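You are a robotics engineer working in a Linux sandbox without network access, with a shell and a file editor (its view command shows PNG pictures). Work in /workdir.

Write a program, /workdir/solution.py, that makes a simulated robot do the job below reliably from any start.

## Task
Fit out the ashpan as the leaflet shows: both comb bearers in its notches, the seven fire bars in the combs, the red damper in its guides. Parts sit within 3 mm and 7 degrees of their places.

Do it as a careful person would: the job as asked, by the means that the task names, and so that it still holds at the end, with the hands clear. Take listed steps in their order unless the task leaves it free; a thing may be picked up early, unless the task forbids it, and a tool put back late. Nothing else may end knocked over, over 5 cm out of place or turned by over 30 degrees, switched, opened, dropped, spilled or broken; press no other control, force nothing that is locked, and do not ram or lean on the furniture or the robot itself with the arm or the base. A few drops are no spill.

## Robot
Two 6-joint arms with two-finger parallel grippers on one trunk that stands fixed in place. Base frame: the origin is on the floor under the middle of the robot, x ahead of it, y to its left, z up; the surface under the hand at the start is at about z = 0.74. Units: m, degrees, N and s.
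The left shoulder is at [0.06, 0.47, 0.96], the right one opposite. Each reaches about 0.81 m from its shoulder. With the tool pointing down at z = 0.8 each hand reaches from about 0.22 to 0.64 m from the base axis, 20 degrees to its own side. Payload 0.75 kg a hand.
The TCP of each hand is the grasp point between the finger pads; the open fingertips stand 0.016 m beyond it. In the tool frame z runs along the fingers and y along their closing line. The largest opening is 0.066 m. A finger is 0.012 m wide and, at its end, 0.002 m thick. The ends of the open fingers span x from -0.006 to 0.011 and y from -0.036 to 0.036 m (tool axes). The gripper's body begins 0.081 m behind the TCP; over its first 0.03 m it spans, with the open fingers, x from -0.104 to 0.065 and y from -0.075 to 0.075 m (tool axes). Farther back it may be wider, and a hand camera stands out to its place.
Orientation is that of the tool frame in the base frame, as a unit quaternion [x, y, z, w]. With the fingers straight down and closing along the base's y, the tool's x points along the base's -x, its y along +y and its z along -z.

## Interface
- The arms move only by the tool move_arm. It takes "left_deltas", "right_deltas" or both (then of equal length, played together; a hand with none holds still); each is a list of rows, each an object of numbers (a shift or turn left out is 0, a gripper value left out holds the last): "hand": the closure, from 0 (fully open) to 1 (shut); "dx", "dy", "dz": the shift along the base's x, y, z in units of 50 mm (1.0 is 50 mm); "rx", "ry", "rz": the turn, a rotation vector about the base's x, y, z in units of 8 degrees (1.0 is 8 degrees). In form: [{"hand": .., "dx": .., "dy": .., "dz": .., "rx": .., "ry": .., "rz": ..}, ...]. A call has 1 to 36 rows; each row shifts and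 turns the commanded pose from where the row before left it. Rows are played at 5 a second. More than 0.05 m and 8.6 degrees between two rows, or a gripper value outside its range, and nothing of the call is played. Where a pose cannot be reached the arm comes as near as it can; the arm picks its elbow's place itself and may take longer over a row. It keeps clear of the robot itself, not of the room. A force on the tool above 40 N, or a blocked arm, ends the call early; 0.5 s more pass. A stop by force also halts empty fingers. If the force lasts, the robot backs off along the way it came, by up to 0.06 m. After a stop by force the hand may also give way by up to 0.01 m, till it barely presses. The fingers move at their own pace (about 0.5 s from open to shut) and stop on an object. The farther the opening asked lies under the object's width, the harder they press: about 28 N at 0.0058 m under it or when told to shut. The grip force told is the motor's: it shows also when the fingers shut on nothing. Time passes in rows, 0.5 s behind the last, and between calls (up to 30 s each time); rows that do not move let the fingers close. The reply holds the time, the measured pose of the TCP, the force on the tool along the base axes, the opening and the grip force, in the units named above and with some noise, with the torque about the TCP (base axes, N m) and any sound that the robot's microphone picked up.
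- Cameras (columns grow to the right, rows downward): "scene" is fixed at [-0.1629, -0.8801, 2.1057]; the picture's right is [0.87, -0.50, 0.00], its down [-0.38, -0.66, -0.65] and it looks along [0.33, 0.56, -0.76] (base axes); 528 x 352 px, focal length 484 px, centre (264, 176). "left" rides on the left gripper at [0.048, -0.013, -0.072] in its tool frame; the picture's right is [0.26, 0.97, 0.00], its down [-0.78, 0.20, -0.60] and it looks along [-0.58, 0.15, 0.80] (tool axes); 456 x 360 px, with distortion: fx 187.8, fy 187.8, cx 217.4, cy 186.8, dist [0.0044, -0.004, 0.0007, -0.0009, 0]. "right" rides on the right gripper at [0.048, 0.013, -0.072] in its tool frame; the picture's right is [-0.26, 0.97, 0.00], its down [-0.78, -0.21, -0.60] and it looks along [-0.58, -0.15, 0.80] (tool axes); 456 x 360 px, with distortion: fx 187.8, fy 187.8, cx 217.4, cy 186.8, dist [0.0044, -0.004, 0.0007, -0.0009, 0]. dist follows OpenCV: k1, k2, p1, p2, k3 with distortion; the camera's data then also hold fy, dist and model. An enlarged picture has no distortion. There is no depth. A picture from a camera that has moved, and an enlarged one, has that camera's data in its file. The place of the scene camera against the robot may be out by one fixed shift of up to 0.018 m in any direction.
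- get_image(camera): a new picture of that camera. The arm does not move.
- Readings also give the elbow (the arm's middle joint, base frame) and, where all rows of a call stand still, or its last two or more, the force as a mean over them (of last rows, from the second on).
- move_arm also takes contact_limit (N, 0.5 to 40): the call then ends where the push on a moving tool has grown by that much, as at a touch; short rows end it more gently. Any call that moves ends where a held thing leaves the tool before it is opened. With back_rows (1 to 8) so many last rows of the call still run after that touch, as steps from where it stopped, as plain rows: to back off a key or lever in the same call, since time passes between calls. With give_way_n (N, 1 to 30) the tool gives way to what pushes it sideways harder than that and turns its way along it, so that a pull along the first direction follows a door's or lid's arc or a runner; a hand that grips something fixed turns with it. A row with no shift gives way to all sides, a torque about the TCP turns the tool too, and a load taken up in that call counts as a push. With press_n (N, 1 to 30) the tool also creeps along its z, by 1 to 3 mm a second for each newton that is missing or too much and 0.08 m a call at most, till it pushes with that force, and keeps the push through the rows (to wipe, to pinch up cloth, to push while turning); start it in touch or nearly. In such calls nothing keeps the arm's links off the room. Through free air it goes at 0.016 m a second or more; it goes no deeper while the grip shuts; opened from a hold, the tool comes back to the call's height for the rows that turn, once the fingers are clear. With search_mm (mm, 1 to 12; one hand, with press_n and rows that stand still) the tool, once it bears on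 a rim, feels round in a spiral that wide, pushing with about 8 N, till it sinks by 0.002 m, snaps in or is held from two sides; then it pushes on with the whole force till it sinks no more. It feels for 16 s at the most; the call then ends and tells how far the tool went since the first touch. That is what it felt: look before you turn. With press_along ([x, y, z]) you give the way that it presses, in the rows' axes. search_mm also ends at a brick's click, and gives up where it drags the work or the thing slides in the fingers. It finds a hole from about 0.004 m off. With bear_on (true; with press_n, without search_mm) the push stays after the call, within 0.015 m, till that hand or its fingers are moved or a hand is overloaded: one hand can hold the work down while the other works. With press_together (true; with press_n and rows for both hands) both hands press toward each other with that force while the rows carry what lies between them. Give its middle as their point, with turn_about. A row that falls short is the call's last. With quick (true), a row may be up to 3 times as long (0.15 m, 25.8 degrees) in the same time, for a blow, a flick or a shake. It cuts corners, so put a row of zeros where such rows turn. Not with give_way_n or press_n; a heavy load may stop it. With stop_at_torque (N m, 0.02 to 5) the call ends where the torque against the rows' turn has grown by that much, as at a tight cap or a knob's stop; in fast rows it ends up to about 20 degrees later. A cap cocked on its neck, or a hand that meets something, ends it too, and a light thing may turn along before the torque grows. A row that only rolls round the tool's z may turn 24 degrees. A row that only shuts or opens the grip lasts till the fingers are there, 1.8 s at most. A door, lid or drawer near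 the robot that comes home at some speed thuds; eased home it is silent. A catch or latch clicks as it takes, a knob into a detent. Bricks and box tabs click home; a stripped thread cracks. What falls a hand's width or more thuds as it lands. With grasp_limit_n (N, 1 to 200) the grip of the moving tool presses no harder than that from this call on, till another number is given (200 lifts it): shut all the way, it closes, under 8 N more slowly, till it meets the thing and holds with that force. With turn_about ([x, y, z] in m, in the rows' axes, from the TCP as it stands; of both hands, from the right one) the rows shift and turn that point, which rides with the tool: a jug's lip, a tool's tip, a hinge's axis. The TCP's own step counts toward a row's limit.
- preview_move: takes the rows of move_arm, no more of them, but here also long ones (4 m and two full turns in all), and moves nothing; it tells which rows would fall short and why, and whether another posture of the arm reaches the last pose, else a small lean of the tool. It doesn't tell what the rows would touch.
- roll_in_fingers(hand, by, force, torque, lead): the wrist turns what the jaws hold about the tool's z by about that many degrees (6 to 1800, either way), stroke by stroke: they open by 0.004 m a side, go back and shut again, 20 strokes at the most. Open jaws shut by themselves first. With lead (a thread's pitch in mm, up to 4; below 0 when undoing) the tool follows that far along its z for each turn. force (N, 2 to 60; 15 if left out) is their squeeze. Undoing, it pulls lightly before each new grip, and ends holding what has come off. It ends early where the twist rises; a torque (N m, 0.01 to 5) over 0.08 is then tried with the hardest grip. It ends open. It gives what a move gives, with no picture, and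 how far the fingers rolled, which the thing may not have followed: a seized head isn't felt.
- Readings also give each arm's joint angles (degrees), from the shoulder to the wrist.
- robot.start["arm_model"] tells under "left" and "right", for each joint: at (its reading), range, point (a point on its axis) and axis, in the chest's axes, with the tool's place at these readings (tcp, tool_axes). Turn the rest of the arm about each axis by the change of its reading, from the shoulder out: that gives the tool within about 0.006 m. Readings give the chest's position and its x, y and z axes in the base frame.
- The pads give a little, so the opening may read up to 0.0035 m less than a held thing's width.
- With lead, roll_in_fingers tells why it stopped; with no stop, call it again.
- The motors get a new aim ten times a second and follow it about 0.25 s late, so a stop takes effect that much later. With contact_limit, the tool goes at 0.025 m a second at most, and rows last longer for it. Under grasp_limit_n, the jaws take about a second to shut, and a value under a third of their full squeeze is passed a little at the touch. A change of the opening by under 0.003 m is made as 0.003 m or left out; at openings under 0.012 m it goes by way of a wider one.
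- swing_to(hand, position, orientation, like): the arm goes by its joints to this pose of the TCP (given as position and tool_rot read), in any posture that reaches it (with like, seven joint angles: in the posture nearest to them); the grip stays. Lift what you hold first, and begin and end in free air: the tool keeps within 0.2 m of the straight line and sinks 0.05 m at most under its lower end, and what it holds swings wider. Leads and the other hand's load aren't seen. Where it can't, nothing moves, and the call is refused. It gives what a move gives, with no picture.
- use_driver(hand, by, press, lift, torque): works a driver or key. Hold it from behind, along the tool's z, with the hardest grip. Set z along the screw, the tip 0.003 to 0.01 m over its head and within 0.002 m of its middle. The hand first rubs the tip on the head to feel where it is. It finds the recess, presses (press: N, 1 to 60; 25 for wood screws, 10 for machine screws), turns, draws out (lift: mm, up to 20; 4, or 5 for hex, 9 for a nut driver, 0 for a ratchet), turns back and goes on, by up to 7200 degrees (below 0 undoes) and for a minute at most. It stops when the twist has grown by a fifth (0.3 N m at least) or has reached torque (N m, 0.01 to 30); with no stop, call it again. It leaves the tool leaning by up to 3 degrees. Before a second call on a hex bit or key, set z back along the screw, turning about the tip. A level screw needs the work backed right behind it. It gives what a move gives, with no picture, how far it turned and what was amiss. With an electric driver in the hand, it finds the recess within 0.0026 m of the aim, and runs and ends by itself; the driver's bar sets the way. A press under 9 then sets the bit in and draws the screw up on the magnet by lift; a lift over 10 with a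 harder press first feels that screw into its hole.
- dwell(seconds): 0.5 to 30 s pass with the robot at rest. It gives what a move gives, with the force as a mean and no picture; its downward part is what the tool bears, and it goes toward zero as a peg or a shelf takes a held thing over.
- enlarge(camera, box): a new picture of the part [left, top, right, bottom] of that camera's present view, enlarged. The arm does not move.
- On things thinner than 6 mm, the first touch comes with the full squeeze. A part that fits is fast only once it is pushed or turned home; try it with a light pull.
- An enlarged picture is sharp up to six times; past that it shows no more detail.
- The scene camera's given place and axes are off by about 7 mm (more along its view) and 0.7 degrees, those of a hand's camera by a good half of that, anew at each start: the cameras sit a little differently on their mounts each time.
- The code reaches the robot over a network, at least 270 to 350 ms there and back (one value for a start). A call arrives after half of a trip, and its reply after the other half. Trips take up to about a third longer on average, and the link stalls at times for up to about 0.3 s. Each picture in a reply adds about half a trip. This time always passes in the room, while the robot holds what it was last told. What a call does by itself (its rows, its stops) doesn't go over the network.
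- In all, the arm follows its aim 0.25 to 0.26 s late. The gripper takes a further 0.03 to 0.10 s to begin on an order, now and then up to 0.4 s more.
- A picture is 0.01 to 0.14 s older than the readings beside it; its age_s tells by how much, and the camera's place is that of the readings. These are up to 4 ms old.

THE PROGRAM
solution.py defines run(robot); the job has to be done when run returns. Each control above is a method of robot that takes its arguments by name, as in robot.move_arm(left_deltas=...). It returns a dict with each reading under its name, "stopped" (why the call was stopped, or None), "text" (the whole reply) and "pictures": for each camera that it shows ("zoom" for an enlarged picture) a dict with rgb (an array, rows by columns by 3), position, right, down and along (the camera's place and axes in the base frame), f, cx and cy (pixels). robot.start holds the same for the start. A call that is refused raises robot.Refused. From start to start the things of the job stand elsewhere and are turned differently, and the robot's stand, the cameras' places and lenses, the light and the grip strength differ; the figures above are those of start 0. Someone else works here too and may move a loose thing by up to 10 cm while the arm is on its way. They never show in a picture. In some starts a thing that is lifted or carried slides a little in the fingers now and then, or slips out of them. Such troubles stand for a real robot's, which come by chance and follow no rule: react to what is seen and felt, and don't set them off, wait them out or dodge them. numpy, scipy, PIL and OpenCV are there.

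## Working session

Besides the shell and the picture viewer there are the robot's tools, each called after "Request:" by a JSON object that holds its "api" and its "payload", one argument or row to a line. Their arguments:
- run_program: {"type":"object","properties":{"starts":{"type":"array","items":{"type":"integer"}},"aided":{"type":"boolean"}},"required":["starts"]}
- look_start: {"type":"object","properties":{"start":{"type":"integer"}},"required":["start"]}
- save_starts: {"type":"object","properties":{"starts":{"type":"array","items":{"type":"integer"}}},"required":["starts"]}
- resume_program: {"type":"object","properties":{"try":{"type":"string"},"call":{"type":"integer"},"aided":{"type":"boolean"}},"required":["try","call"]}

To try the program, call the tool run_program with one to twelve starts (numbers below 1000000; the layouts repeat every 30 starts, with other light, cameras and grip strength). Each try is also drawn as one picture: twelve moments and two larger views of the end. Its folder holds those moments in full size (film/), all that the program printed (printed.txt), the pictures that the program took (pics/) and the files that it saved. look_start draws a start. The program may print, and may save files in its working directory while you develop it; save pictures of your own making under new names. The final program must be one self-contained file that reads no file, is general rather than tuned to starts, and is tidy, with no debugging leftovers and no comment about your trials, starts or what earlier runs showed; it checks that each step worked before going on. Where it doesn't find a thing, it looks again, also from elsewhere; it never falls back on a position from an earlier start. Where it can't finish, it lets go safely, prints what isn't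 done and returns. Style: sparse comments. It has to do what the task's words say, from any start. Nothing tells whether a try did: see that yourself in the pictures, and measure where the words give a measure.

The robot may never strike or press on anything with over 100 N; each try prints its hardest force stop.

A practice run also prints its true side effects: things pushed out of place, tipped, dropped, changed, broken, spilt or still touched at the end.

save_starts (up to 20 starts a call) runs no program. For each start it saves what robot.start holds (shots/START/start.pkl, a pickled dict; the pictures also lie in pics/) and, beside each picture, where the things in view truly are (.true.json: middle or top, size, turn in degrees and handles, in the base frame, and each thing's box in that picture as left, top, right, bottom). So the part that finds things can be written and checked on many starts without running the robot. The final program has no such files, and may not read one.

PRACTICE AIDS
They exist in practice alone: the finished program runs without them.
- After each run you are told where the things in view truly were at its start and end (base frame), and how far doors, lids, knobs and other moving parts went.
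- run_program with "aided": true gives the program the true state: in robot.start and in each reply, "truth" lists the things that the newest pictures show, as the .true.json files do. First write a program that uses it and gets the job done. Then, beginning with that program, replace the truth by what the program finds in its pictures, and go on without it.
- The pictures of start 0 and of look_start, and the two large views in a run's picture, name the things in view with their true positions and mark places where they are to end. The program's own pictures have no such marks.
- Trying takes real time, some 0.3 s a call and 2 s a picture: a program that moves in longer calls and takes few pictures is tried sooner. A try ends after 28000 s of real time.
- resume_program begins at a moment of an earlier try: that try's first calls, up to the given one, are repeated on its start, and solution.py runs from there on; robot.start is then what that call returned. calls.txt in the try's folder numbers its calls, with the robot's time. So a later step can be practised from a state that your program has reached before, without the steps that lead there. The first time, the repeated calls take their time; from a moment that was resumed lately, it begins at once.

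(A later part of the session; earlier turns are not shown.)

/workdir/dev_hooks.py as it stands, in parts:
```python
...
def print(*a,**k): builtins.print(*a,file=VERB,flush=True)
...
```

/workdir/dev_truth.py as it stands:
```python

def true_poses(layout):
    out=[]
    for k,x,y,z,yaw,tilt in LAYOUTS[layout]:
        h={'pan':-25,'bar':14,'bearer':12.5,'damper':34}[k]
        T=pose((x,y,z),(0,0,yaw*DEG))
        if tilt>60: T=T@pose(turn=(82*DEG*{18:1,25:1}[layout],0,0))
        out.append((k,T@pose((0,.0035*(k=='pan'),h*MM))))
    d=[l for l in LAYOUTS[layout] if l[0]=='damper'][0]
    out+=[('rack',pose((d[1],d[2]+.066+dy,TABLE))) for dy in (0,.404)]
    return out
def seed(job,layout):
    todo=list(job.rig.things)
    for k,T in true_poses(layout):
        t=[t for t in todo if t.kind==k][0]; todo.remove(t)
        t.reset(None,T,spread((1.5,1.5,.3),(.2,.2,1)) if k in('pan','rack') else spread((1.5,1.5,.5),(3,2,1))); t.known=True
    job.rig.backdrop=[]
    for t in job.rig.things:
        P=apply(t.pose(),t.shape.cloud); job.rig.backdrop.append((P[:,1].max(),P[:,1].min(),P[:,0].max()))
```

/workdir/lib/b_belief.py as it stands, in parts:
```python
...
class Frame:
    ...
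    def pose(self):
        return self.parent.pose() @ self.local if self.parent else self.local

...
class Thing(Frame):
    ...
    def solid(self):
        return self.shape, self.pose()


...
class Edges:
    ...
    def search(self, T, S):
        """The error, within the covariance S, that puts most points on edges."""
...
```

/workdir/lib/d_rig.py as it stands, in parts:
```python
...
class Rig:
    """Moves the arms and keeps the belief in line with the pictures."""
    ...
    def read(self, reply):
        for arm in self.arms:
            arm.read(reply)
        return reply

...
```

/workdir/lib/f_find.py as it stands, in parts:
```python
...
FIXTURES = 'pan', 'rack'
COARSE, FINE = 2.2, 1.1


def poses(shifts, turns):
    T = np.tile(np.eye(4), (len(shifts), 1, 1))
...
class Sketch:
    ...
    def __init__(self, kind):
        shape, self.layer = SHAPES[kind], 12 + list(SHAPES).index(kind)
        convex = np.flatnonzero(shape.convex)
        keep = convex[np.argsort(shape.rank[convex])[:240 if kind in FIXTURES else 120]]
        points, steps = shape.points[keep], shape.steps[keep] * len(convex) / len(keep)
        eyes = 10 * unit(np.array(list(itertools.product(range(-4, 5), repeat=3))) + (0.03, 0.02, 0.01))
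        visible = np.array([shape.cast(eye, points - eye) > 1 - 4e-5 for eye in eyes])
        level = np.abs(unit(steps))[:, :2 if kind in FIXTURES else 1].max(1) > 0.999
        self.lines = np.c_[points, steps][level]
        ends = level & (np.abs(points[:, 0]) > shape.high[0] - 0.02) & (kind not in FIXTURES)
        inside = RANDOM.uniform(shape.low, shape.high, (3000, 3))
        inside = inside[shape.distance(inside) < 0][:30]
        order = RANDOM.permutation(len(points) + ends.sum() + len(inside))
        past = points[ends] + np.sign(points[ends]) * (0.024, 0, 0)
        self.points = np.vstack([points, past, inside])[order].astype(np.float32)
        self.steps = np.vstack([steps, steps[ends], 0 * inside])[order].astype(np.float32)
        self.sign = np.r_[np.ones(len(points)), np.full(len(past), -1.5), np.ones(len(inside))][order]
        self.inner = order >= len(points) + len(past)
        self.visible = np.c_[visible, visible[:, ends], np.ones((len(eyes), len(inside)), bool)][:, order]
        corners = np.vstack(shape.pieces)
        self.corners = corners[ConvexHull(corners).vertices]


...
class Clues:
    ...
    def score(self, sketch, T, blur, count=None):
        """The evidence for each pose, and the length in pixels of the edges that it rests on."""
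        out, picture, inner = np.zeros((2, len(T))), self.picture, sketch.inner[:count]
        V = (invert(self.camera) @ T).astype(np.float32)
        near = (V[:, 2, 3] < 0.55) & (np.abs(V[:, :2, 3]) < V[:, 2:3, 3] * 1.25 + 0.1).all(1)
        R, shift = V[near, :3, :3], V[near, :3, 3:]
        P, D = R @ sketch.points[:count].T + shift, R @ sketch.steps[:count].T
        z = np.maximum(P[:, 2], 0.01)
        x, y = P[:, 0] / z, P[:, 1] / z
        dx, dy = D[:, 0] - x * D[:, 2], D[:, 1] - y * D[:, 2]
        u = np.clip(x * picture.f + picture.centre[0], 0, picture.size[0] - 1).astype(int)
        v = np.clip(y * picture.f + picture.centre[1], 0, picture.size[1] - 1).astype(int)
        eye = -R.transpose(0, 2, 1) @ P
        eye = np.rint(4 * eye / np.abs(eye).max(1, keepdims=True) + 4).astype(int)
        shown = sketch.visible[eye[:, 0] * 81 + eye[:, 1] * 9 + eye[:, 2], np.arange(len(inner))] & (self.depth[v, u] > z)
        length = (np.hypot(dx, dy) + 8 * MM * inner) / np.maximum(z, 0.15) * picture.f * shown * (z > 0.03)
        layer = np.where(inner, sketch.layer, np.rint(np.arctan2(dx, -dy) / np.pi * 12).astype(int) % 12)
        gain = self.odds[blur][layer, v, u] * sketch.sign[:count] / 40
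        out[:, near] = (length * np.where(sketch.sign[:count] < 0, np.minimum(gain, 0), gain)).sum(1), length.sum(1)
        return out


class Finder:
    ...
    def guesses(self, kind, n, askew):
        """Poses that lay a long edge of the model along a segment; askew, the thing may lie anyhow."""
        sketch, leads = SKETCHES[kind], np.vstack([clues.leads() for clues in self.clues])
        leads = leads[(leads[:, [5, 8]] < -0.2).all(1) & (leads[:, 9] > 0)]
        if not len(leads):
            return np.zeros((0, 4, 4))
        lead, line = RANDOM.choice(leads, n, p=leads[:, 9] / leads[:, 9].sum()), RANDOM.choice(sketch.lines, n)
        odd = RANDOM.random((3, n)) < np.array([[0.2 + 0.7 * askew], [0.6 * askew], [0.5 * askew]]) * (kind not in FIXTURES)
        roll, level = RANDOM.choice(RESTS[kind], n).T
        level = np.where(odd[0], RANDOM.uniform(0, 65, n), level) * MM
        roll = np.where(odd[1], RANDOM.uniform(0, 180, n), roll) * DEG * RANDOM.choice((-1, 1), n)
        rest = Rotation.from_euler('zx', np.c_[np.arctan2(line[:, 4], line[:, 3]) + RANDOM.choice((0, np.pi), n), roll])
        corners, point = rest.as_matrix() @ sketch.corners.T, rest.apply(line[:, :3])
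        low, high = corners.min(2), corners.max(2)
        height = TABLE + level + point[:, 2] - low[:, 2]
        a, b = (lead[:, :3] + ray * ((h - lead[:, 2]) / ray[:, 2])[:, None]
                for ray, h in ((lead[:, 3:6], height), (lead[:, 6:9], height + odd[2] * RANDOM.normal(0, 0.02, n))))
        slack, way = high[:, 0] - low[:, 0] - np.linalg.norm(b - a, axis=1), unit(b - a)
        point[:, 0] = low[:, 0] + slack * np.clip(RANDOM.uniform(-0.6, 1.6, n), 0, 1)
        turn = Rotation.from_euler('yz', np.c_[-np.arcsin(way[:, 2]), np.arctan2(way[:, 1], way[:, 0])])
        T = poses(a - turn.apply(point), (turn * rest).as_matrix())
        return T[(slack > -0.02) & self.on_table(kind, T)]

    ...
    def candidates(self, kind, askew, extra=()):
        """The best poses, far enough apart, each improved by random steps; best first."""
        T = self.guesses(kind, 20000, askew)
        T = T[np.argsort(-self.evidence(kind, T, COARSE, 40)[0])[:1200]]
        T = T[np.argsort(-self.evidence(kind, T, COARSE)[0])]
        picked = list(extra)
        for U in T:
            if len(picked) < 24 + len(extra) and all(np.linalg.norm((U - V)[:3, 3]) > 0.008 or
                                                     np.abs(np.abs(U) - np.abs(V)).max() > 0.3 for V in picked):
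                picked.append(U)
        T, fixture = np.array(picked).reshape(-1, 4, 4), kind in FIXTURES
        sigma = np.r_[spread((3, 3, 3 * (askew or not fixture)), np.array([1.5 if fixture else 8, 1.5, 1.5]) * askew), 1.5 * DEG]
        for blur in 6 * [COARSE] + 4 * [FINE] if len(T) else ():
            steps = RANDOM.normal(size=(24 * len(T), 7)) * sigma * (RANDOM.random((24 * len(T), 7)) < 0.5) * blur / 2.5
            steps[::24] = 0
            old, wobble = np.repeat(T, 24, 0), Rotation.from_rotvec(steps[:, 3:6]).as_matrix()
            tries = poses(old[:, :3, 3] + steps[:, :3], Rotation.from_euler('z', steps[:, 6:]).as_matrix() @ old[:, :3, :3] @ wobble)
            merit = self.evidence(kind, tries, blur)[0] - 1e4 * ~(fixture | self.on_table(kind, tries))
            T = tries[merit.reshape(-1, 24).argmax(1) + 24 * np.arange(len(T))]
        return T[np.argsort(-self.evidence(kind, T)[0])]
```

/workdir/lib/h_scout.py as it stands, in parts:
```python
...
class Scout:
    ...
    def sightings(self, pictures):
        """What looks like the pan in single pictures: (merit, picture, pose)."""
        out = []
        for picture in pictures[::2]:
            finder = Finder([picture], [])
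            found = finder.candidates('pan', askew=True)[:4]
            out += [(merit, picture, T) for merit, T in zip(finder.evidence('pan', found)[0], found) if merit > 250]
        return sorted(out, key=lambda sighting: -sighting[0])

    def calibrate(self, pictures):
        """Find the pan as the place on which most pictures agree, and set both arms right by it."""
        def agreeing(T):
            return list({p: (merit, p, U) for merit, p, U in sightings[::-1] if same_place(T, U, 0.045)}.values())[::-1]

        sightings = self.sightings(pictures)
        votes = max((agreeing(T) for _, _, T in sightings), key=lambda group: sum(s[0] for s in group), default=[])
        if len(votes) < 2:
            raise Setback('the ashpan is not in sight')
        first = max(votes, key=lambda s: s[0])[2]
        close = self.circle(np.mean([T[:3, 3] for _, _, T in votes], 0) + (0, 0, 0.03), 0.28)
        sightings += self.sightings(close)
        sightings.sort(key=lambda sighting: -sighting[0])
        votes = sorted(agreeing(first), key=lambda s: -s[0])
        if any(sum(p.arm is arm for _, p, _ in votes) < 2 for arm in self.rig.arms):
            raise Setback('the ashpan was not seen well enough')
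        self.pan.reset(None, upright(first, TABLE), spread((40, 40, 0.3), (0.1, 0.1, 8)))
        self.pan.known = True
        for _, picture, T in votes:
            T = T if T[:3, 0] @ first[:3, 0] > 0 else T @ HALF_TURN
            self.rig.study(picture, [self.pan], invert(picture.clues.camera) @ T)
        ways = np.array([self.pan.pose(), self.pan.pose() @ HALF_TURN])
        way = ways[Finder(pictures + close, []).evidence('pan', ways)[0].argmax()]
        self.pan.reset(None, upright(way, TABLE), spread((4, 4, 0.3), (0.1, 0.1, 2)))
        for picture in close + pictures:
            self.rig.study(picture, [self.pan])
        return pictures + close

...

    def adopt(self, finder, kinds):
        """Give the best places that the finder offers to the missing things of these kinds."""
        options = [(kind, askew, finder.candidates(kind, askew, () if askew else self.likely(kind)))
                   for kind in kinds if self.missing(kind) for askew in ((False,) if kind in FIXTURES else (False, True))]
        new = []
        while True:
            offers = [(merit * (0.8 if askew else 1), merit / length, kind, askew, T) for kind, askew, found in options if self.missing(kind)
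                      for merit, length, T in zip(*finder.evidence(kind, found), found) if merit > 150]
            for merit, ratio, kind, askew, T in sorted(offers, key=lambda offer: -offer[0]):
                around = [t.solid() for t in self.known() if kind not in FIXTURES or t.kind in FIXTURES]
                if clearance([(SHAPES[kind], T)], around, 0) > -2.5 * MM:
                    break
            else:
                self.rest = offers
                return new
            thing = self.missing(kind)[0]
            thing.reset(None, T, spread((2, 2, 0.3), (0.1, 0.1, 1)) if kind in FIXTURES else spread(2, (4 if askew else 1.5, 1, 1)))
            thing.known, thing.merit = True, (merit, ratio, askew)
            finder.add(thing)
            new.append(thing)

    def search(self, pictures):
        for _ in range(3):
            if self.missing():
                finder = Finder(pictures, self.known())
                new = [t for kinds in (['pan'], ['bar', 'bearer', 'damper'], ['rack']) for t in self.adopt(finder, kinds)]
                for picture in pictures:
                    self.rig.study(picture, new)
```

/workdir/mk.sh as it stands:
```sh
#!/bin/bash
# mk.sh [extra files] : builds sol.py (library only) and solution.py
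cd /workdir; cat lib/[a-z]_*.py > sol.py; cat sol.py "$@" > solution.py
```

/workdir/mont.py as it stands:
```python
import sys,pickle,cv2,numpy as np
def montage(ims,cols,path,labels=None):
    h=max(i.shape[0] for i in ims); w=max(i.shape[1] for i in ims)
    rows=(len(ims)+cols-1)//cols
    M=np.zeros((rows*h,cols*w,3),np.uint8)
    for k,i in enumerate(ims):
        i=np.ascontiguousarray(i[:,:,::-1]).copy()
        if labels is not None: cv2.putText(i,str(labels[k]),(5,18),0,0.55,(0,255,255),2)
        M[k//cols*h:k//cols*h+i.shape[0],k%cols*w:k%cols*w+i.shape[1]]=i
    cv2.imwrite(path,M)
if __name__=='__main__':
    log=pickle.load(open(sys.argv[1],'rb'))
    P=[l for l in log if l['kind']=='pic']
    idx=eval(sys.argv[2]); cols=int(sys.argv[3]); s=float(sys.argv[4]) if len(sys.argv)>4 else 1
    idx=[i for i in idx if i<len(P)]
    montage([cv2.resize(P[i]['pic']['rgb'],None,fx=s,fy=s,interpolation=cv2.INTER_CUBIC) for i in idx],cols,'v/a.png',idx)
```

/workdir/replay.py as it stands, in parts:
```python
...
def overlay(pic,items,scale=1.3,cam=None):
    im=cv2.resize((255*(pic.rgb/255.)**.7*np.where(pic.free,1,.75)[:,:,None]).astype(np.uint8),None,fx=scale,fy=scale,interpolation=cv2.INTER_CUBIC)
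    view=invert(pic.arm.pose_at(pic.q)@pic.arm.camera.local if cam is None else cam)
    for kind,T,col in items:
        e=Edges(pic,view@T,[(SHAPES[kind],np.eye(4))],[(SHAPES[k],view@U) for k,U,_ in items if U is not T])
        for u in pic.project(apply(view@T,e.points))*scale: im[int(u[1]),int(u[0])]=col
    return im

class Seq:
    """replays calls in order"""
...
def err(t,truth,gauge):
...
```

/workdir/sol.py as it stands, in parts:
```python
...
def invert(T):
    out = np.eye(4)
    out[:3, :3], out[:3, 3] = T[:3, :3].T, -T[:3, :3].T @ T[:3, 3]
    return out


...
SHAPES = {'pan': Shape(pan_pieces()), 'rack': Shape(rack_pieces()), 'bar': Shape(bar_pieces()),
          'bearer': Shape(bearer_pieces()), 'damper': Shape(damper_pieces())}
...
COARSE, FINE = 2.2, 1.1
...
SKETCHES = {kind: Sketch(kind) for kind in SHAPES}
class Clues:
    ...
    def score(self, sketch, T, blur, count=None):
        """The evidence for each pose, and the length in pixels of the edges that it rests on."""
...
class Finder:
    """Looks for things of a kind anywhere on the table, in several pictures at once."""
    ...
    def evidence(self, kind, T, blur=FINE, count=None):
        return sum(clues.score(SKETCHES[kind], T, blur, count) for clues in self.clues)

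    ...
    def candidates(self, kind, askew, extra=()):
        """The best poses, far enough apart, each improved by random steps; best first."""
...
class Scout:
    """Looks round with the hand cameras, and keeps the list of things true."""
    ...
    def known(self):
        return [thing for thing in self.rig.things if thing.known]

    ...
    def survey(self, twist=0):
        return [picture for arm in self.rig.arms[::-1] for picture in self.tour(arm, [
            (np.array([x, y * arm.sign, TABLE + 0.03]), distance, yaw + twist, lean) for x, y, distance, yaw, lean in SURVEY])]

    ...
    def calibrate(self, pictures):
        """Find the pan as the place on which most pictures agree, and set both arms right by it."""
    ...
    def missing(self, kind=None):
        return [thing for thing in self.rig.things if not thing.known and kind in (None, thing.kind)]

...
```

Request:
{"api": "run_program", "payload": {
  "starts": [31,38,47,48,55,57]
}}

```text
start 31: the program ran to its end; ended at 118 s after 77 calls; force stops 0; side effects: none; picture: runs/019_start31/film.png
truly, at the start (base frame, m): ashpan middle [0.36, 0.028, 0.765], turned -83.0 degrees; comb bearer middle [0.345, -0.157, 0.775], turned 0.0 degrees; comb bearer middle [0.345, -0.19, 0.775], turned 0.0 degrees; fire bar middle [0.213, 0.371, 0.754], turned -74.0 degrees; fire bar middle [0.345, 0.28, 0.764], turned 0.0 degrees; fire bar middle [0.345, 0.247, 0.764], turned 0.0 degrees; fire bar middle [0.345, 0.214, 0.764], turned 0.0 degrees; fire bar middle [0.345, 0.181, 0.764], turned 0.0 degrees; fire bar middle [0.345, -0.091, 0.764], turned 0.0 degrees; fire bar middle [0.345, -0.124, 0.764], turned 0.0 degrees; damper slide middle [0.345, -0.223, 0.782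], turned 0.0 degrees; firegrate leaflet middle [0.706, 0.15, 0.873], turned -91.0 degrees
truly, at the end (base frame, m): ashpan middle [0.36, 0.028, 0.765], turned -83.0 degrees; comb bearer middle [0.345, -0.157, 0.775], turned 0.0 degrees; comb bearer middle [0.345, -0.19, 0.775], turned 0.0 degrees; fire bar middle [0.213, 0.371, 0.754], turned -74.0 degrees; fire bar middle [0.345, 0.28, 0.764], turned 0.0 degrees; fire bar middle [0.345, 0.247, 0.764], turned 0.0 degrees; fire bar middle [0.345, 0.214, 0.764], turned 0.0 degrees; fire bar middle [0.345, 0.181, 0.764], turned 0.0 degrees; fire bar middle [0.345, -0.091, 0.764], turned 0.0 degrees; fire bar middle [0.345, -0.124, 0.764], turned 0.0 degrees; damper slide middle [0.345, -0.223, 0.782], turned 0.0 degrees; scrap tray middle [0.525, 0.62, 0.754], turned -90.0 degrees; firegrate leaflet middle [0.706, 0.15, 0.873], turned -91.0 degrees
48 [0.37 0.02 0.74] ['0.78', '1.00', '0.77', '0.91', '0.70', '0.77', '0.86', '0.92', '0.62', '0.66', '0.75', '0.90', '0.81', '0.85', '0.64', '0.85', '0.79', '0.90', '0.92', '0.49', '0.89', '0.60', '0.67', '0.67', '0.65', '0.61', '0.66', '0.66', '0.79', '0.66', '0.70', '0.78', '0.91', '0.74', '0.87', '0.77', '0.92']

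start 38: the program ran to its end; ended at 99 s after 65 calls; force stops 0; side effects: none; picture: runs/019_start38/film.png
truly, at the start (base frame, m): ashpan middle [0.556, 0.036, 0.765], turned 68.0 degrees; comb bearer middle [0.516, -0.25, 0.752], turned -5.0 degrees; comb bearer middle [0.445, -0.19, 0.775], turned 0.0 degrees; fire bar middle [0.445, 0.313, 0.764], turned 0.0 degrees; fire bar middle [0.639, 0.359, 0.754], turned 20.0 degrees; fire bar middle [0.445, 0.247, 0.764], turned 0.0 degrees; fire bar middle [0.445, 0.214, 0.764], turned 0.0 degrees; fire bar middle [0.445, 0.181, 0.764], turned 0.0 degrees; fire bar middle [0.326, 0.031, 0.754], turned -87.0 degrees; fire bar middle [0.445, -0.124, 0.764], turned 0.0 degrees; damper slide middle [0.445, -0.223, 0.782], turned 0.0 degrees
truly, at the end (base frame, m): ashpan middle [0.556, 0.036, 0.765], turned 68.0 degrees; comb bearer middle [0.516, -0.25, 0.752], turned -5.0 degrees; comb bearer middle [0.445, -0.19, 0.775], turned 0.0 degrees; fire bar middle [0.445, 0.313, 0.764], turned 0.0 degrees; fire bar middle [0.639, 0.359, 0.754], turned 20.0 degrees; fire bar middle [0.445, 0.247, 0.764], turned 0.0 degrees; fire bar middle [0.445, 0.214, 0.764], turned 0.0 degrees; fire bar middle [0.445, 0.181, 0.764], turned 0.0 degrees; fire bar middle [0.326, 0.031, 0.754], turned -87.0 degrees; fire bar middle [0.445, -0.124, 0.764], turned 0.0 degrees; damper slide middle [0.445, -0.223, 0.782], turned 0.0 degrees
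40 [0.55 0.05 0.74] ['0.77', '0.92', '0.84', '0.91', '0.74', '0.80', '0.64', '0.66', '0.73', '0.87', '0.66', '0.75', '0.72', '0.81', '0.89', '1.00', '0.79', '0.86', '0.68', '0.76', '0.71', '0.89', '0.91', '0.82', '0.82', '0.66', '0.88']

start 47: the program ran to its end; ended at 111 s after 74 calls; force stops 0; side effects: none; picture: runs/019_start47/film.png
truly, at the start (base frame, m): ashpan middle [0.477, 0.013, 0.765], turned -83.0 degrees; comb bearer middle [0.471, -0.109, 0.752], turned -2.0 degrees; comb bearer middle [0.445, -0.24, 0.775], turned 0.0 degrees; fire bar middle [0.621, 0.288, 0.754], turned -136.0 degrees; fire bar middle [0.445, 0.23, 0.764], turned 0.0 degrees; fire bar middle [0.445, 0.197, 0.764], turned 0.0 degrees; fire bar middle [0.445, 0.164, 0.764], turned 0.0 degrees; fire bar middle [0.445, 0.131, 0.764], turned 0.0 degrees; fire bar middle [0.445, -0.141, 0.764], turned 0.0 degrees; fire bar middle [0.445, -0.174, 0.764], turned 0.0 degrees; damper slide middle [0.445, -0.273, 0.782], turned 0.0 degrees
truly, at the end (base frame, m): ashpan middle [0.477, 0.013, 0.765], turned -83.0 degrees; comb bearer middle [0.471, -0.109, 0.752], turned -2.0 degrees; comb bearer middle [0.445, -0.24, 0.775], turned 0.0 degrees; fire bar middle [0.621, 0.288, 0.754], turned -136.0 degrees; fire bar middle [0.445, 0.23, 0.764], turned 0.0 degrees; fire bar middle [0.445, 0.197, 0.764], turned 0.0 degrees; fire bar middle [0.445, 0.164, 0.764], turned 0.0 degrees; fire bar middle [0.445, 0.131, 0.764], turned 0.0 degrees; fire bar middle [0.445, -0.141, 0.764], turned 0.0 degrees; fire bar middle [0.445, -0.174, 0.764], turned 0.0 degrees; damper slide middle [0.445, -0.273, 0.782], turned 0.0 degrees; scrap tray middle [0.625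, 0.57, 0.754], turned -90.0 degrees; firegrate leaflet middle [0.802, -0.054, 0.873], turned -87.0 degrees
46 [0.48 0.01 0.74] ['0.49', '0.63', '0.66', '0.78', '0.62', '0.83', '0.65', '0.75', '0.85', '0.97', '0.97', '0.60', '0.81', '0.56', '0.78', '0.70', '0.74', '0.56', '0.55', '0.81', '0.61', '0.80', '0.67', '0.83', '0.75', '0.77', '0.66', '0.86', '0.79', '0.88', '0.67', '0.84']

start 48: the program ran to its end; ended at 96 s after 62 calls; force stops 0; side effects: none; picture: runs/019_start48/film.png
truly, at the start (base frame, m): ashpan middle [0.576, -0.008, 0.765], turned 5.0 degrees; comb bearer middle [0.445, -0.207, 0.775], turned 0.0 degrees; comb bearer middle [0.445, -0.24, 0.775], turned 0.0 degrees; fire bar middle [0.377, 0.294, 0.744], turned 179.0 degrees; fire bar middle [0.445, 0.23, 0.764], turned 0.0 degrees; fire bar middle [0.445, 0.197, 0.764], turned 0.0 degrees; fire bar middle [0.445, 0.164, 0.764], turned 0.0 degrees; fire bar middle [0.445, 0.131, 0.764], turned 0.0 degrees; fire bar middle [0.445, -0.141, 0.764], turned 0.0 degrees; fire bar middle [0.445, -0.174, 0.764], turned 0.0 degrees; damper slide middle [0.445, -0.273, 0.782], turned 0.0 degrees
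truly, at the end (base frame, m): ashpan middle [0.576, -0.008, 0.765], turned 5.0 degrees; comb bearer middle [0.445, -0.207, 0.775], turned 0.0 degrees; comb bearer middle [0.445, -0.24, 0.775], turned 0.0 degrees; fire bar middle [0.377, 0.294, 0.744], turned 179.0 degrees; fire bar middle [0.445, 0.23, 0.764], turned 0.0 degrees; fire bar middle [0.445, 0.197, 0.764], turned 0.0 degrees; fire bar middle [0.445, 0.164, 0.764], turned 0.0 degrees; fire bar middle [0.445, 0.131, 0.764], turned 0.0 degrees; fire bar middle [0.445, -0.141, 0.764], turned 0.0 degrees; fire bar middle [0.445, -0.174, 0.764], turned 0.0 degrees; damper slide middle [0.445, -0.273, 0.782], turned 0.0 degrees; firegrate leaflet middle [0.863, 0.071, 0.873], turned -74.0 degrees; scrap tray middle [0.625, 0.57, 0.754], turned -90.0 degrees
38 [ 0.57 -0.    0.74] ['0.77', '0.83', '0.67', '0.95', '0.79', '0.85', '0.74', '0.64', '0.70', '0.78', '0.80', '0.85', '0.76', '0.92', '0.82', '0.86', '0.86', '0.77', '0.85', '0.87', '0.70', '0.81']

start 55: the program ran to its end; ended at 110 s after 77 calls; force stops 0; side effects: none; picture: runs/019_start55/film.png
truly, at the start (base frame, m): ashpan middle [0.412, -0.001, 0.765], turned 96.0 degrees; comb bearer middle [0.395, -0.207, 0.775], turned 0.0 degrees; comb bearer middle [0.395, -0.24, 0.775], turned 0.0 degrees; fire bar middle [0.436, 0.368, 0.754], turned 173.0 degrees; fire bar middle [0.395, 0.23, 0.764], turned 0.0 degrees; fire bar middle [0.395, 0.197, 0.764], turned 0.0 degrees; fire bar middle [0.395, 0.164, 0.764], turned 0.0 degrees; fire bar middle [0.395, 0.131, 0.764], turned 0.0 degrees; fire bar middle [0.373, -0.113, 0.744], turned 1.0 degrees; fire bar middle [0.395, -0.174, 0.764], turned 0.0 degrees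; damper slide middle [0.395, -0.273, 0.782], turned 0.0 degrees; firegrate leaflet middle [0.706, 0.077, 0.873], turned -101.0 degrees
truly, at the end (base frame, m): ashpan middle [0.412, -0.001, 0.765], turned 96.0 degrees; comb bearer middle [0.395, -0.207, 0.775], turned 0.0 degrees; comb bearer middle [0.395, -0.24, 0.775], turned 0.0 degrees; fire bar middle [0.436, 0.368, 0.754], turned 173.0 degrees; fire bar middle [0.395, 0.23, 0.764], turned 0.0 degrees; fire bar middle [0.395, 0.197, 0.764], turned 0.0 degrees; fire bar middle [0.395, 0.164, 0.764], turned 0.0 degrees; fire bar middle [0.395, 0.131, 0.764], turned 0.0 degrees; fire bar middle [0.373, -0.113, 0.744], turned 1.0 degrees; fire bar middle [0.395, -0.174, 0.764], turned 0.0 degrees; damper slide middle [0.395, -0.273, 0.782], turned 0.0 degrees; firegrate leaflet middle [0.706, 0.077, 0.873], turned -101.0 degrees; scrap tray middle [0.575, 0.57, 0.754], turned -90.0 degrees
48 [ 0.41 -0.    0.74] ['0.94', '1.00', '0.59', '0.87', '0.66', '0.87', '0.71', '0.91', '0.59', '0.69', '0.89', '0.86', '1.00', '0.61', '0.86', '0.71', '0.79', '0.78', '0.91', '0.64', '1.00', '0.67', '0.88', '0.75', '0.87', '0.74', '0.86', '0.69', '0.93', '0.72', '0.74', '0.71', '0.81', '0.66', '0.91']

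start 57: the program ran to its end; ended at 105 s after 71 calls; force stops 0; side effects: none; picture: runs/019_start57/film.png
truly, at the start (base frame, m): ashpan middle [0.494, -0.053, 0.765], turned 83.0 degrees; comb bearer middle [0.395, -0.257, 0.775], turned 0.0 degrees; comb bearer middle [0.395, -0.29, 0.775], turned 0.0 degrees; fire bar middle [0.366, 0.252, 0.754], turned -19.0 degrees; fire bar middle [0.395, 0.18, 0.764], turned 0.0 degrees; fire bar middle [0.395, 0.147, 0.764], turned 0.0 degrees; fire bar middle [0.395, 0.114, 0.764], turned 0.0 degrees; fire bar middle [0.395, 0.081, 0.764], turned 0.0 degrees; fire bar middle [0.395, -0.191, 0.764], turned 0.0 degrees; fire bar middle [0.354, -0.05, 0.754], turned -84.0 degrees; damper slide middle [0.395, -0.323, 0.782], turned 0.0 degrees; firegrate leaflet middle [0.767, -0.004, 0.873], turned -83.0 degrees
truly, at the end (base frame, m): ashpan middle [0.494, -0.053, 0.765], turned 83.0 degrees; comb bearer middle [0.395, -0.257, 0.775], turned 0.0 degrees; comb bearer middle [0.395, -0.29, 0.775], turned 0.0 degrees; fire bar middle [0.366, 0.252, 0.754], turned -19.0 degrees; fire bar middle [0.395, 0.114, 0.764], turned 0.0 degrees; fire bar middle [0.395, 0.081, 0.764], turned 0.0 degrees; fire bar middle [0.395, -0.191, 0.764], turned 0.0 degrees; fire bar middle [0.354, -0.05, 0.754], turned -84.0 degrees; damper slide middle [0.395, -0.323, 0.782], turned 0.0 degrees; firegrate leaflet middle [0.767, -0.004, 0.873], turned -83.0 degrees; scrap tray middle [0.575, 0.52, 0.754], turned -90.0 degrees
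44 [ 0.49 -0.05  0.74] ['0.85', '0.94', '0.66', '0.92', '0.84', '0.98', '0.67', '0.90', '0.80', '0.67', '0.70', '0.90', '0.73', '0.92', '0.74', '0.88', '0.81', '0.79', '0.81', '0.86', '0.62', '0.63', '0.82', '0.79', '0.83', '0.81', '0.90', '0.69', '0.88', '0.65', '0.91']
```

```bash
cd /workdir && cat > t_find.py <<'E'
from replay import *
import resource
for run in sys.argv[1:]:
    R=Seq(run); rig=Rig(R); sc=Scout(rig); t0=time.time()
    P=sc.calibrate(sc.survey()); t1=time.time()
    sc.search(P); t2=time.time()
    truth=true_poses(int(run.split('start')[1])%30); Tp=[T for k,T in truth if k=='pan'][0]
    E=sc.pan.pose(); flip=E[:3,0]@Tp[:3,0]<0
    gauge=E@invert(Tp)
    print(run,'%.1f %.1f'%(t1-t0,t2-t1),'flip',flip,'missing',[t.kind for t in sc.missing()],resource.getrusage(0).ru_maxrss//1000)
    for t in sc.known()[1:]:
        S=np.array([p.support[t] for p in P if t in p.support]); e=err(t,truth,gauge)
        if np.abs(e).max()>2.5 or t.merit[0]<2500 or t.merit[1]<.3: print('  ',t.kind,'%.0f %.2f %d'%t.merit,e.round(1),'n',len(S),'sup %.2f'%np.average(S[:,0],weights=S[:,1]))
    f=Finder(P,sc.known()); out=[]
    for kind in ('bar','bearer','damper','rack'):
        for askew in (False,True)[:1+(kind!='rack')]:
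            C=f.candidates(kind,askew); m,l=f.evidence(kind,C); out.append('%s %.0f %.2f'%(kind,m[0],m[0]/l[0]))
    print('   false',out)
    del P,f,R,rig,sc
E
(OMP_NUM_THREADS=1 python t_find.py 019_start31 019_start38 019_start47 > /tmp/a.txt 2>&1 &  OMP_NUM_THREADS=1 python t_find.py 019_start48 019_start55 019_start57 > /tmp/b.txt 2>&1; wait); cat /tmp/a.txt /tmp/b.txt | cut -c1-200
```

```text
019_start31 12.9 28.3 flip False missing [] 771
   bar 1364 0.12 0 [  65.9 -102.    -6.6   -3.9    3.   -83.3] n 25 sup 0.47
   false ['bar 1304 0.41', 'bar 1282 0.41', 'bearer 26 0.03', 'bearer 2528 0.19', 'damper 334 0.15', 'damper 297 0.21', 'rack 770 0.35']
019_start38 11.8 23.9 flip False missing [] 1141
   bearer 2131 0.22 0 [-0.3 -1.   0.7  0.1  0.   0.3] n 18 sup 0.60
   bar 981 0.14 1 [ 82.6  95.6 -16.8 -73.3  13.3 -20.1] n 21 sup 0.33
   damper 1975 0.32 0 [ 0.6  1.2  2.4 -3.5 -1.  -1.5] n 12 sup 0.58
   false ['bar 1621 0.42', 'bar 1973 0.48', 'bearer 51 0.04', 'bearer 980 0.16', 'damper 491 0.43', 'damper 680 0.41', 'rack 1185 0.46']
019_start47 13.8 30.0 flip False missing [] 1499
   bar 1969 0.27 0 [-0.6  2.  -0.3 -3.9 -2.4  0.5] n 15 sup 0.65
   damper 2153 0.31 0 [-0.9  0.9 -0.2 -0.1  0.1  0.4] n 12 sup 0.66
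   false ['bar 1593 0.17', 'bar 1300 0.11', 'bearer 13 0.03', 'bearer 2119 0.24', 'damper 685 0.35', 'damper 693 0.47', 'rack 1807 0.56']
019_start48 9.3 23.5 flip False missing [] 645
   false ['bar 1603 0.30', 'bar 1676 0.24', 'bearer 595 0.13', 'bearer 1035 0.21', 'damper 376 0.20', 'damper 451 0.23', 'rack 1616 0.45']
019_start55 14.8 32.1 flip False missing [] 1188
   bar 6585 0.56 0 [  0.5  -3.8 -26.9 165.5   0.   -0.1] n 24 sup 0.81
   false ['bar 2123 0.11', 'bar 2091 0.18', 'bearer 298 0.17', 'bearer 2097 0.13', 'damper 639 0.25', 'damper 1002 0.25', 'rack 1087 0.29']
019_start57 13.4 26.2 flip False missing [] 1582
   bar 5128 0.50 0 [ 1.  -0.3  0.1 -5.6  0.1  0.2] n 18 sup 0.77
   false ['bar 1197 0.09', 'bar 842 0.34', 'bearer 19 0.01', 'bearer 1202 0.11', 'damper 502 0.15', 'damper 493 0.16', 'rack 827 0.29']
```

```bash
cd /workdir && cat > t_find2.py <<'E'
from replay import *
ims=[]
for run in sys.argv[1:]:
    R=Seq(run); rig=Rig(R); sc=Scout(rig)
    P=sc.calibrate(sc.survey()); sc.search(P)
    f=Finder(P,sc.known())
    items=[('bearer',f.candidates('bearer',True)[0]),('bar',f.candidates('bar',False)[0])]
    if '55' in run: items[1]=('bar',[t.pose() for t in sc.known() if t.kind=='bar' and abs(t.pose()[2,2])<.5][0]); f=Finder(P,[])
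    for k,T in items:
        s=[c.score(SKETCHES[k],T[None],FINE)[0,0] for c in f.clues]
        for i in np.argsort(s)[::-1][:2]: ims.append(overlay(P[i],[(k,T,(255,0,255))],1.0))
    del P,f
montage(ims,4,'v/a.png')
E
python t_find2.py 019_start31 019_start47 019_start55
```

```text
(no output)
```

View /workdir/v/a.png

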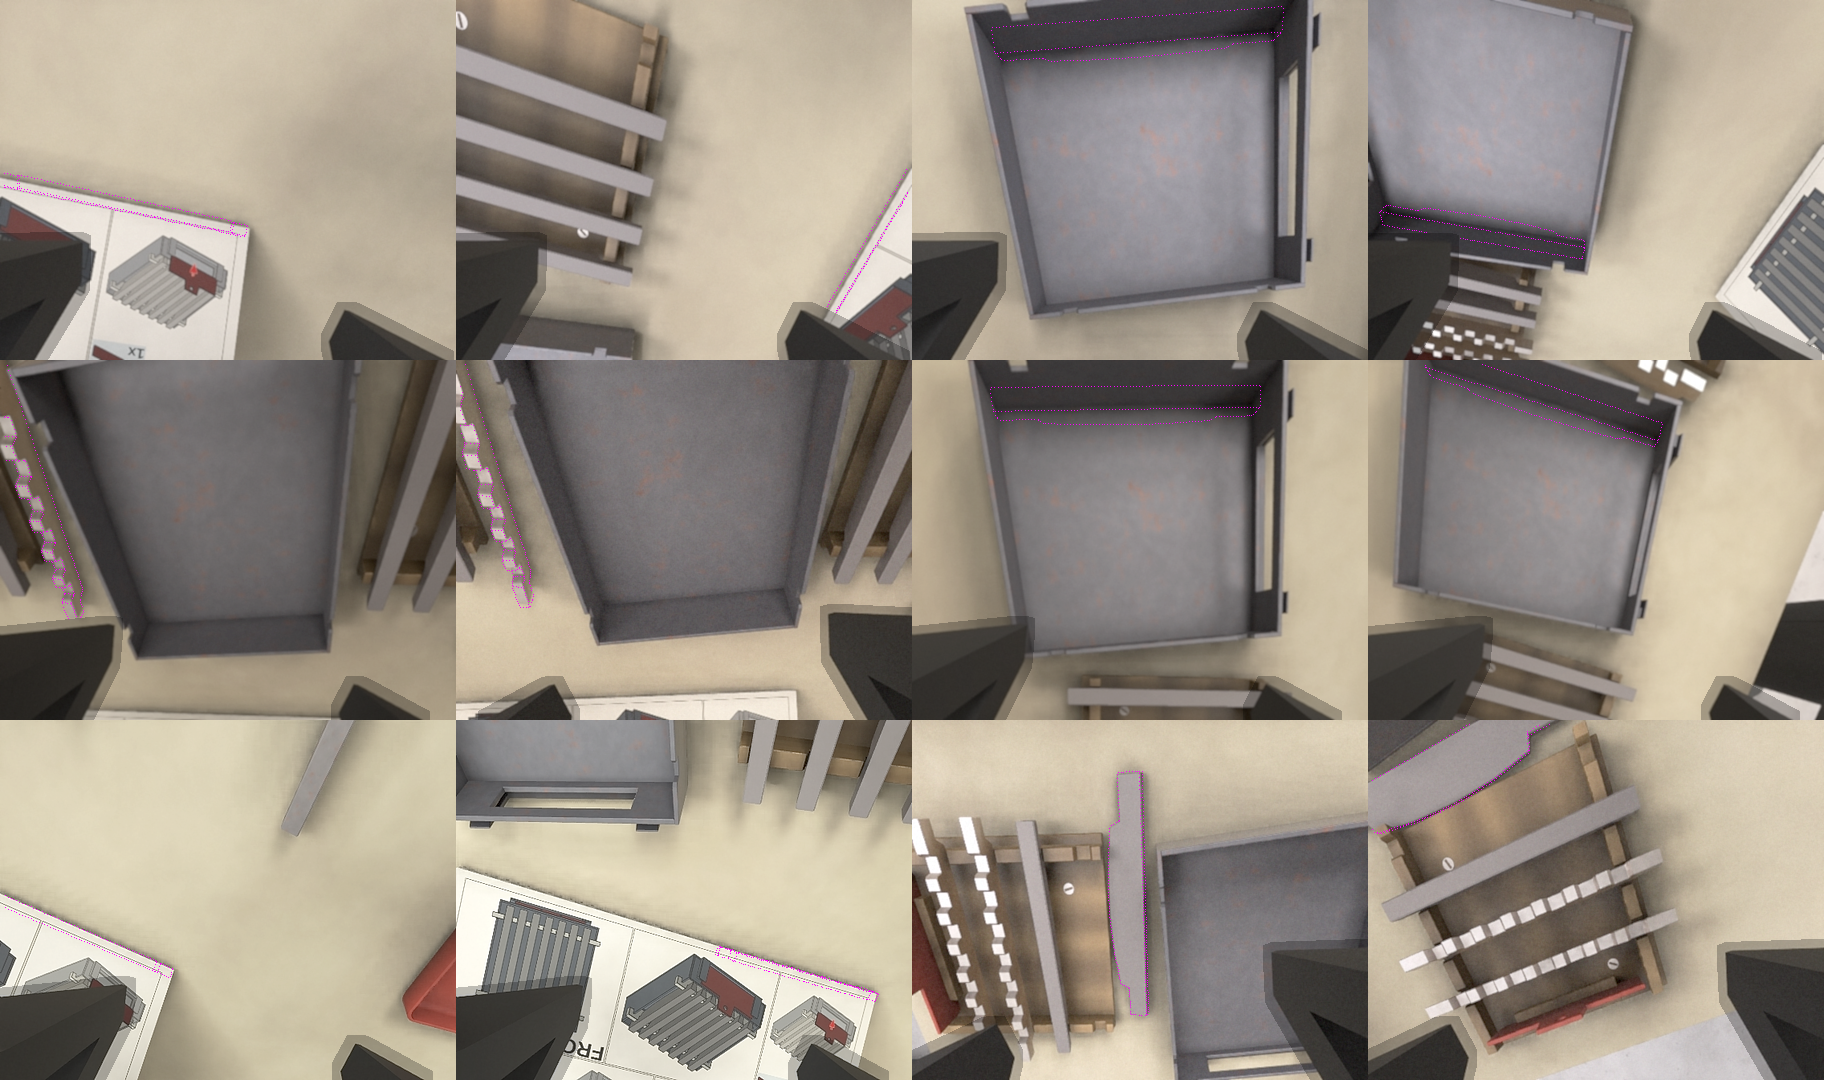

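```bash
cd /workdir && sed -i 's/{18:1,25:1}/{18:1,25:-1}/' dev_truth.py && python - <<'E'
p='lib/f_find.py'; s=open(p).read()
s=s.replace("""COARSE, FINE = 2.2, 1.1
""","""COARSE, FINE = 2.2, 1.1
TOLL = {'pan': 0, 'rack': 0.2, 'bar': 0.2, 'bearer': 0.08, 'damper': 0.15}
MOST_ROLL = {'pan': 0, 'rack': 0, 'bar': 180, 'bearer': 115, 'damper': 115}
""")
s=s.replace("""        shape, self.layer = SHAPES[kind], 12 + list(SHAPES).index(kind)
""","""        shape, self.layer, self.toll = SHAPES[kind], 12 + list(SHAPES).index(kind), TOLL[kind]
""")
s=s.replace("""        out[:, near] = (length * np.where(sketch.sign[:count] < 0, np.minimum(gain, 0), gain)).sum(1), length.sum(1)
""","""        out[near] = (length * np.where(sketch.sign[:count] < 0, np.minimum(gain, 0), gain - sketch.toll)).sum(1)
""")
s=s.replace('''"""The evidence for each pose, and the length in pixels of the edges that it rests on."""''','''"""The evidence for each pose, over the pixels of edge that the model shows there."""''')
s=s.replace("np.zeros((2, len(T))), self.picture","np.zeros(len(T)), self.picture")
s=s.replace("COARSE, 40)[0])","COARSE, 40))").replace("T, COARSE)[0])","T, COARSE))").replace("tries, blur)[0]","tries, blur)").replace("self.evidence(kind, T)[0]","self.evidence(kind, T)")
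s=s.replace("RANDOM.uniform(0, 180, n)","RANDOM.uniform(0, MOST_ROLL[kind], n)")
open(p,'w').write(s)
p='lib/h_scout.py'; s=open(p).read()
s=s.replace("finder.evidence('pan', found)[0]","finder.evidence('pan', found)").replace("evidence('pan', ways)[0].argmax()","evidence('pan', ways).argmax()")
old=s[s.index("            offers = [(merit * (0.8"):s.index("                around = [t.solid()")]
new='''            offers = [(merit * (0.8 if askew else 1), kind, askew, T) for kind, askew, found in options if self.missing(kind)
                      for merit, T in zip(finder.evidence(kind, found), found) if merit > least]
            for merit, kind, askew, T in sorted(offers, key=lambda offer: -offer[0]):
'''
s=s.replace(old,new).replace("                self.rest = offers\n","").replace("True, (merit, ratio, askew)","True, (merit, askew)")
s=s.replace("def adopt(self, finder, kinds):","def adopt(self, finder, kinds, least):")
s=s.replace("""        for _ in range(3):
            if self.missing():""","""        for least in (1500, 800, 400, 300):
            if self.missing():""").replace("self.adopt(finder, kinds)","self.adopt(finder, kinds, least)")
open(p,'w').write(s)
p='t_find.py'; s=open(p).read()
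s=s.replace("t.merit[0]<2500 or t.merit[1]<.3","t.merit[0]<1800").replace("'%.0f %.2f %d'%t.merit","'%.0f %d'%t.merit")
s=s.replace("m,l=f.evidence(kind,C); out.append('%s %.0f %.2f'%(kind,m[0],m[0]/l[0]))","m=f.evidence(kind,C); out.append('%s %.0f %s'%(kind,m[0],C[0][:3,3]))")
s=s.replace("del P,f,R,rig,sc","del P,f,R,rig,sc; import gc; gc.collect()")
open(p,'w').write(s)
E
./mk.sh; (OMP_NUM_THREADS=1 python t_find.py 019_start31 019_start38 019_start47 > /tmp/a.txt 2>&1 &  OMP_NUM_THREADS=1 python t_find.py 019_start48 019_start55 019_start57 > /tmp/b.txt 2>&1; wait); cat /tmp/a.txt /tmp/b.txt | cut -c1-260
```

```text
019_start31 13.5 32.0 flip False missing [] 772
   bar 658 1 [-0.8  0.8  1.5 18.2 -1.7 -0.3] n 5 sup 0.65
   damper 1746 0 [-0.5 -0.5  0.1  0.1 -0.3 -0.1] n 18 sup 0.67
   false ['bar 412 [ 0.39 -0.05  0.74]', 'bar 61 [ 0.6  -0.68  0.79]', 'bearer 164 [0.35 0.28 0.77]', 'bearer 41 [0.79 0.64 0.79]', 'damper 187 [0.35 0.26 0.75]', 'damper 210 [0.34 0.25 0.74]', 'rack 340 [ 0.36 -0.16  0.74]']
019_start38 9.6 27.1 flip False missing [] 772
   bearer 1220 1 [-0.3 -1.   0.8  0.1  0.1  0.3] n 19 sup 0.56
   bar 928 1 [-0.6  1.1 -0.7  0.9 -2.4  0.2] n 10 sup 0.80
   damper 1266 0 [ 0.8  0.7  0.3  0.   0.4 -0. ] n 12 sup 0.68
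   false ['bar 194 [ 0.52 -0.02  0.76]', 'bar 269 [ 0.16 -0.35  0.82]', 'bearer 50 [ 0.68 -0.69  0.77]', 'bearer 97 [ 0.17 -0.36  0.83]', 'damper 419 [ 0.44 -0.14  0.74]', 'damper 196 [ 0.44 -0.07  0.75]', 'rack 986 [0.44 0.25 0.74]']
019_start47 12.9 39.3 flip False missing [] 772
   bar 781 1 [-0.3  2.  -0.5 -1.  -2.5  0.4] n 15 sup 0.67
   damper 1287 0 [-1.3  0.9 -0.2 -0.1  0.2  0.4] n 12 sup 0.66
   false ['bar 579 [ 0.48 -0.08  0.74]', 'bar 497 [ 0.48 -0.08  0.75]', 'bearer -4 [0.45 0.18 0.74]', 'bearer 115 [0.78 0.65 0.78]', 'damper 518 [0.45 0.19 0.74]', 'damper 317 [0.64 0.55 0.75]', 'rack 1235 [0.44 0.18 0.74]']
019_start48 10.4 24.6 flip False missing [] 640
   damper 1540 0 [-0.6  1.8 -0.7  0.7 -0.  -1.6] n 14 sup 0.49
   false ['bar 977 [0.37 0.31 0.75]', 'bar 566 [0.38 0.31 0.75]', 'bearer 412 [0.38 0.29 0.75]', 'bearer 177 [0.76 0.01 0.77]', 'damper 290 [0.42 0.18 0.75]', 'damper 194 [0.44 0.21 0.74]', 'rack 842 [0.44 0.2  0.74]']
019_start55 11.7 31.5 flip False missing [] 767
   damper 1499 0 [-0.5  0.7  0.2 -0.  -0.   0.3] n 14 sup 0.68
   false ['bar 651 [ 0.32 -0.01  0.75]', 'bar 783 [0.17 0.41 0.77]', 'bearer 112 [ 0.34 -0.18  0.74]', 'bearer 141 [0.15 0.37 0.82]', 'damper 307 [0.58 0.58 0.74]', 'damper 394 [ 0.39 -0.19  0.74]', 'rack 618 [0.39 0.2  0.74]']
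019_start57 12.7 23.3 flip False missing [] 767
   bar 3358 0 [ 1.  -0.3  0.1 -5.6  0.2  0.2] n 18 sup 0.77
   damper 1724 0 [ 1.3 -0.4  0.3 -0.   0.1  0.3] n 13 sup 0.69
   false ['bar 28 [ 0.64 -0.69  0.81]', 'bar 107 [ 0.16 -0.47  0.82]', 'bearer 4 [0.73 0.7  0.79]', 'bearer 400 [0.7  0.07 0.8 ]', 'damper 113 [ 0.38 -0.27  0.75]', 'damper 82 [0.38 0.22 0.75]', 'rack 559 [0.4  0.15 0.74]']
```

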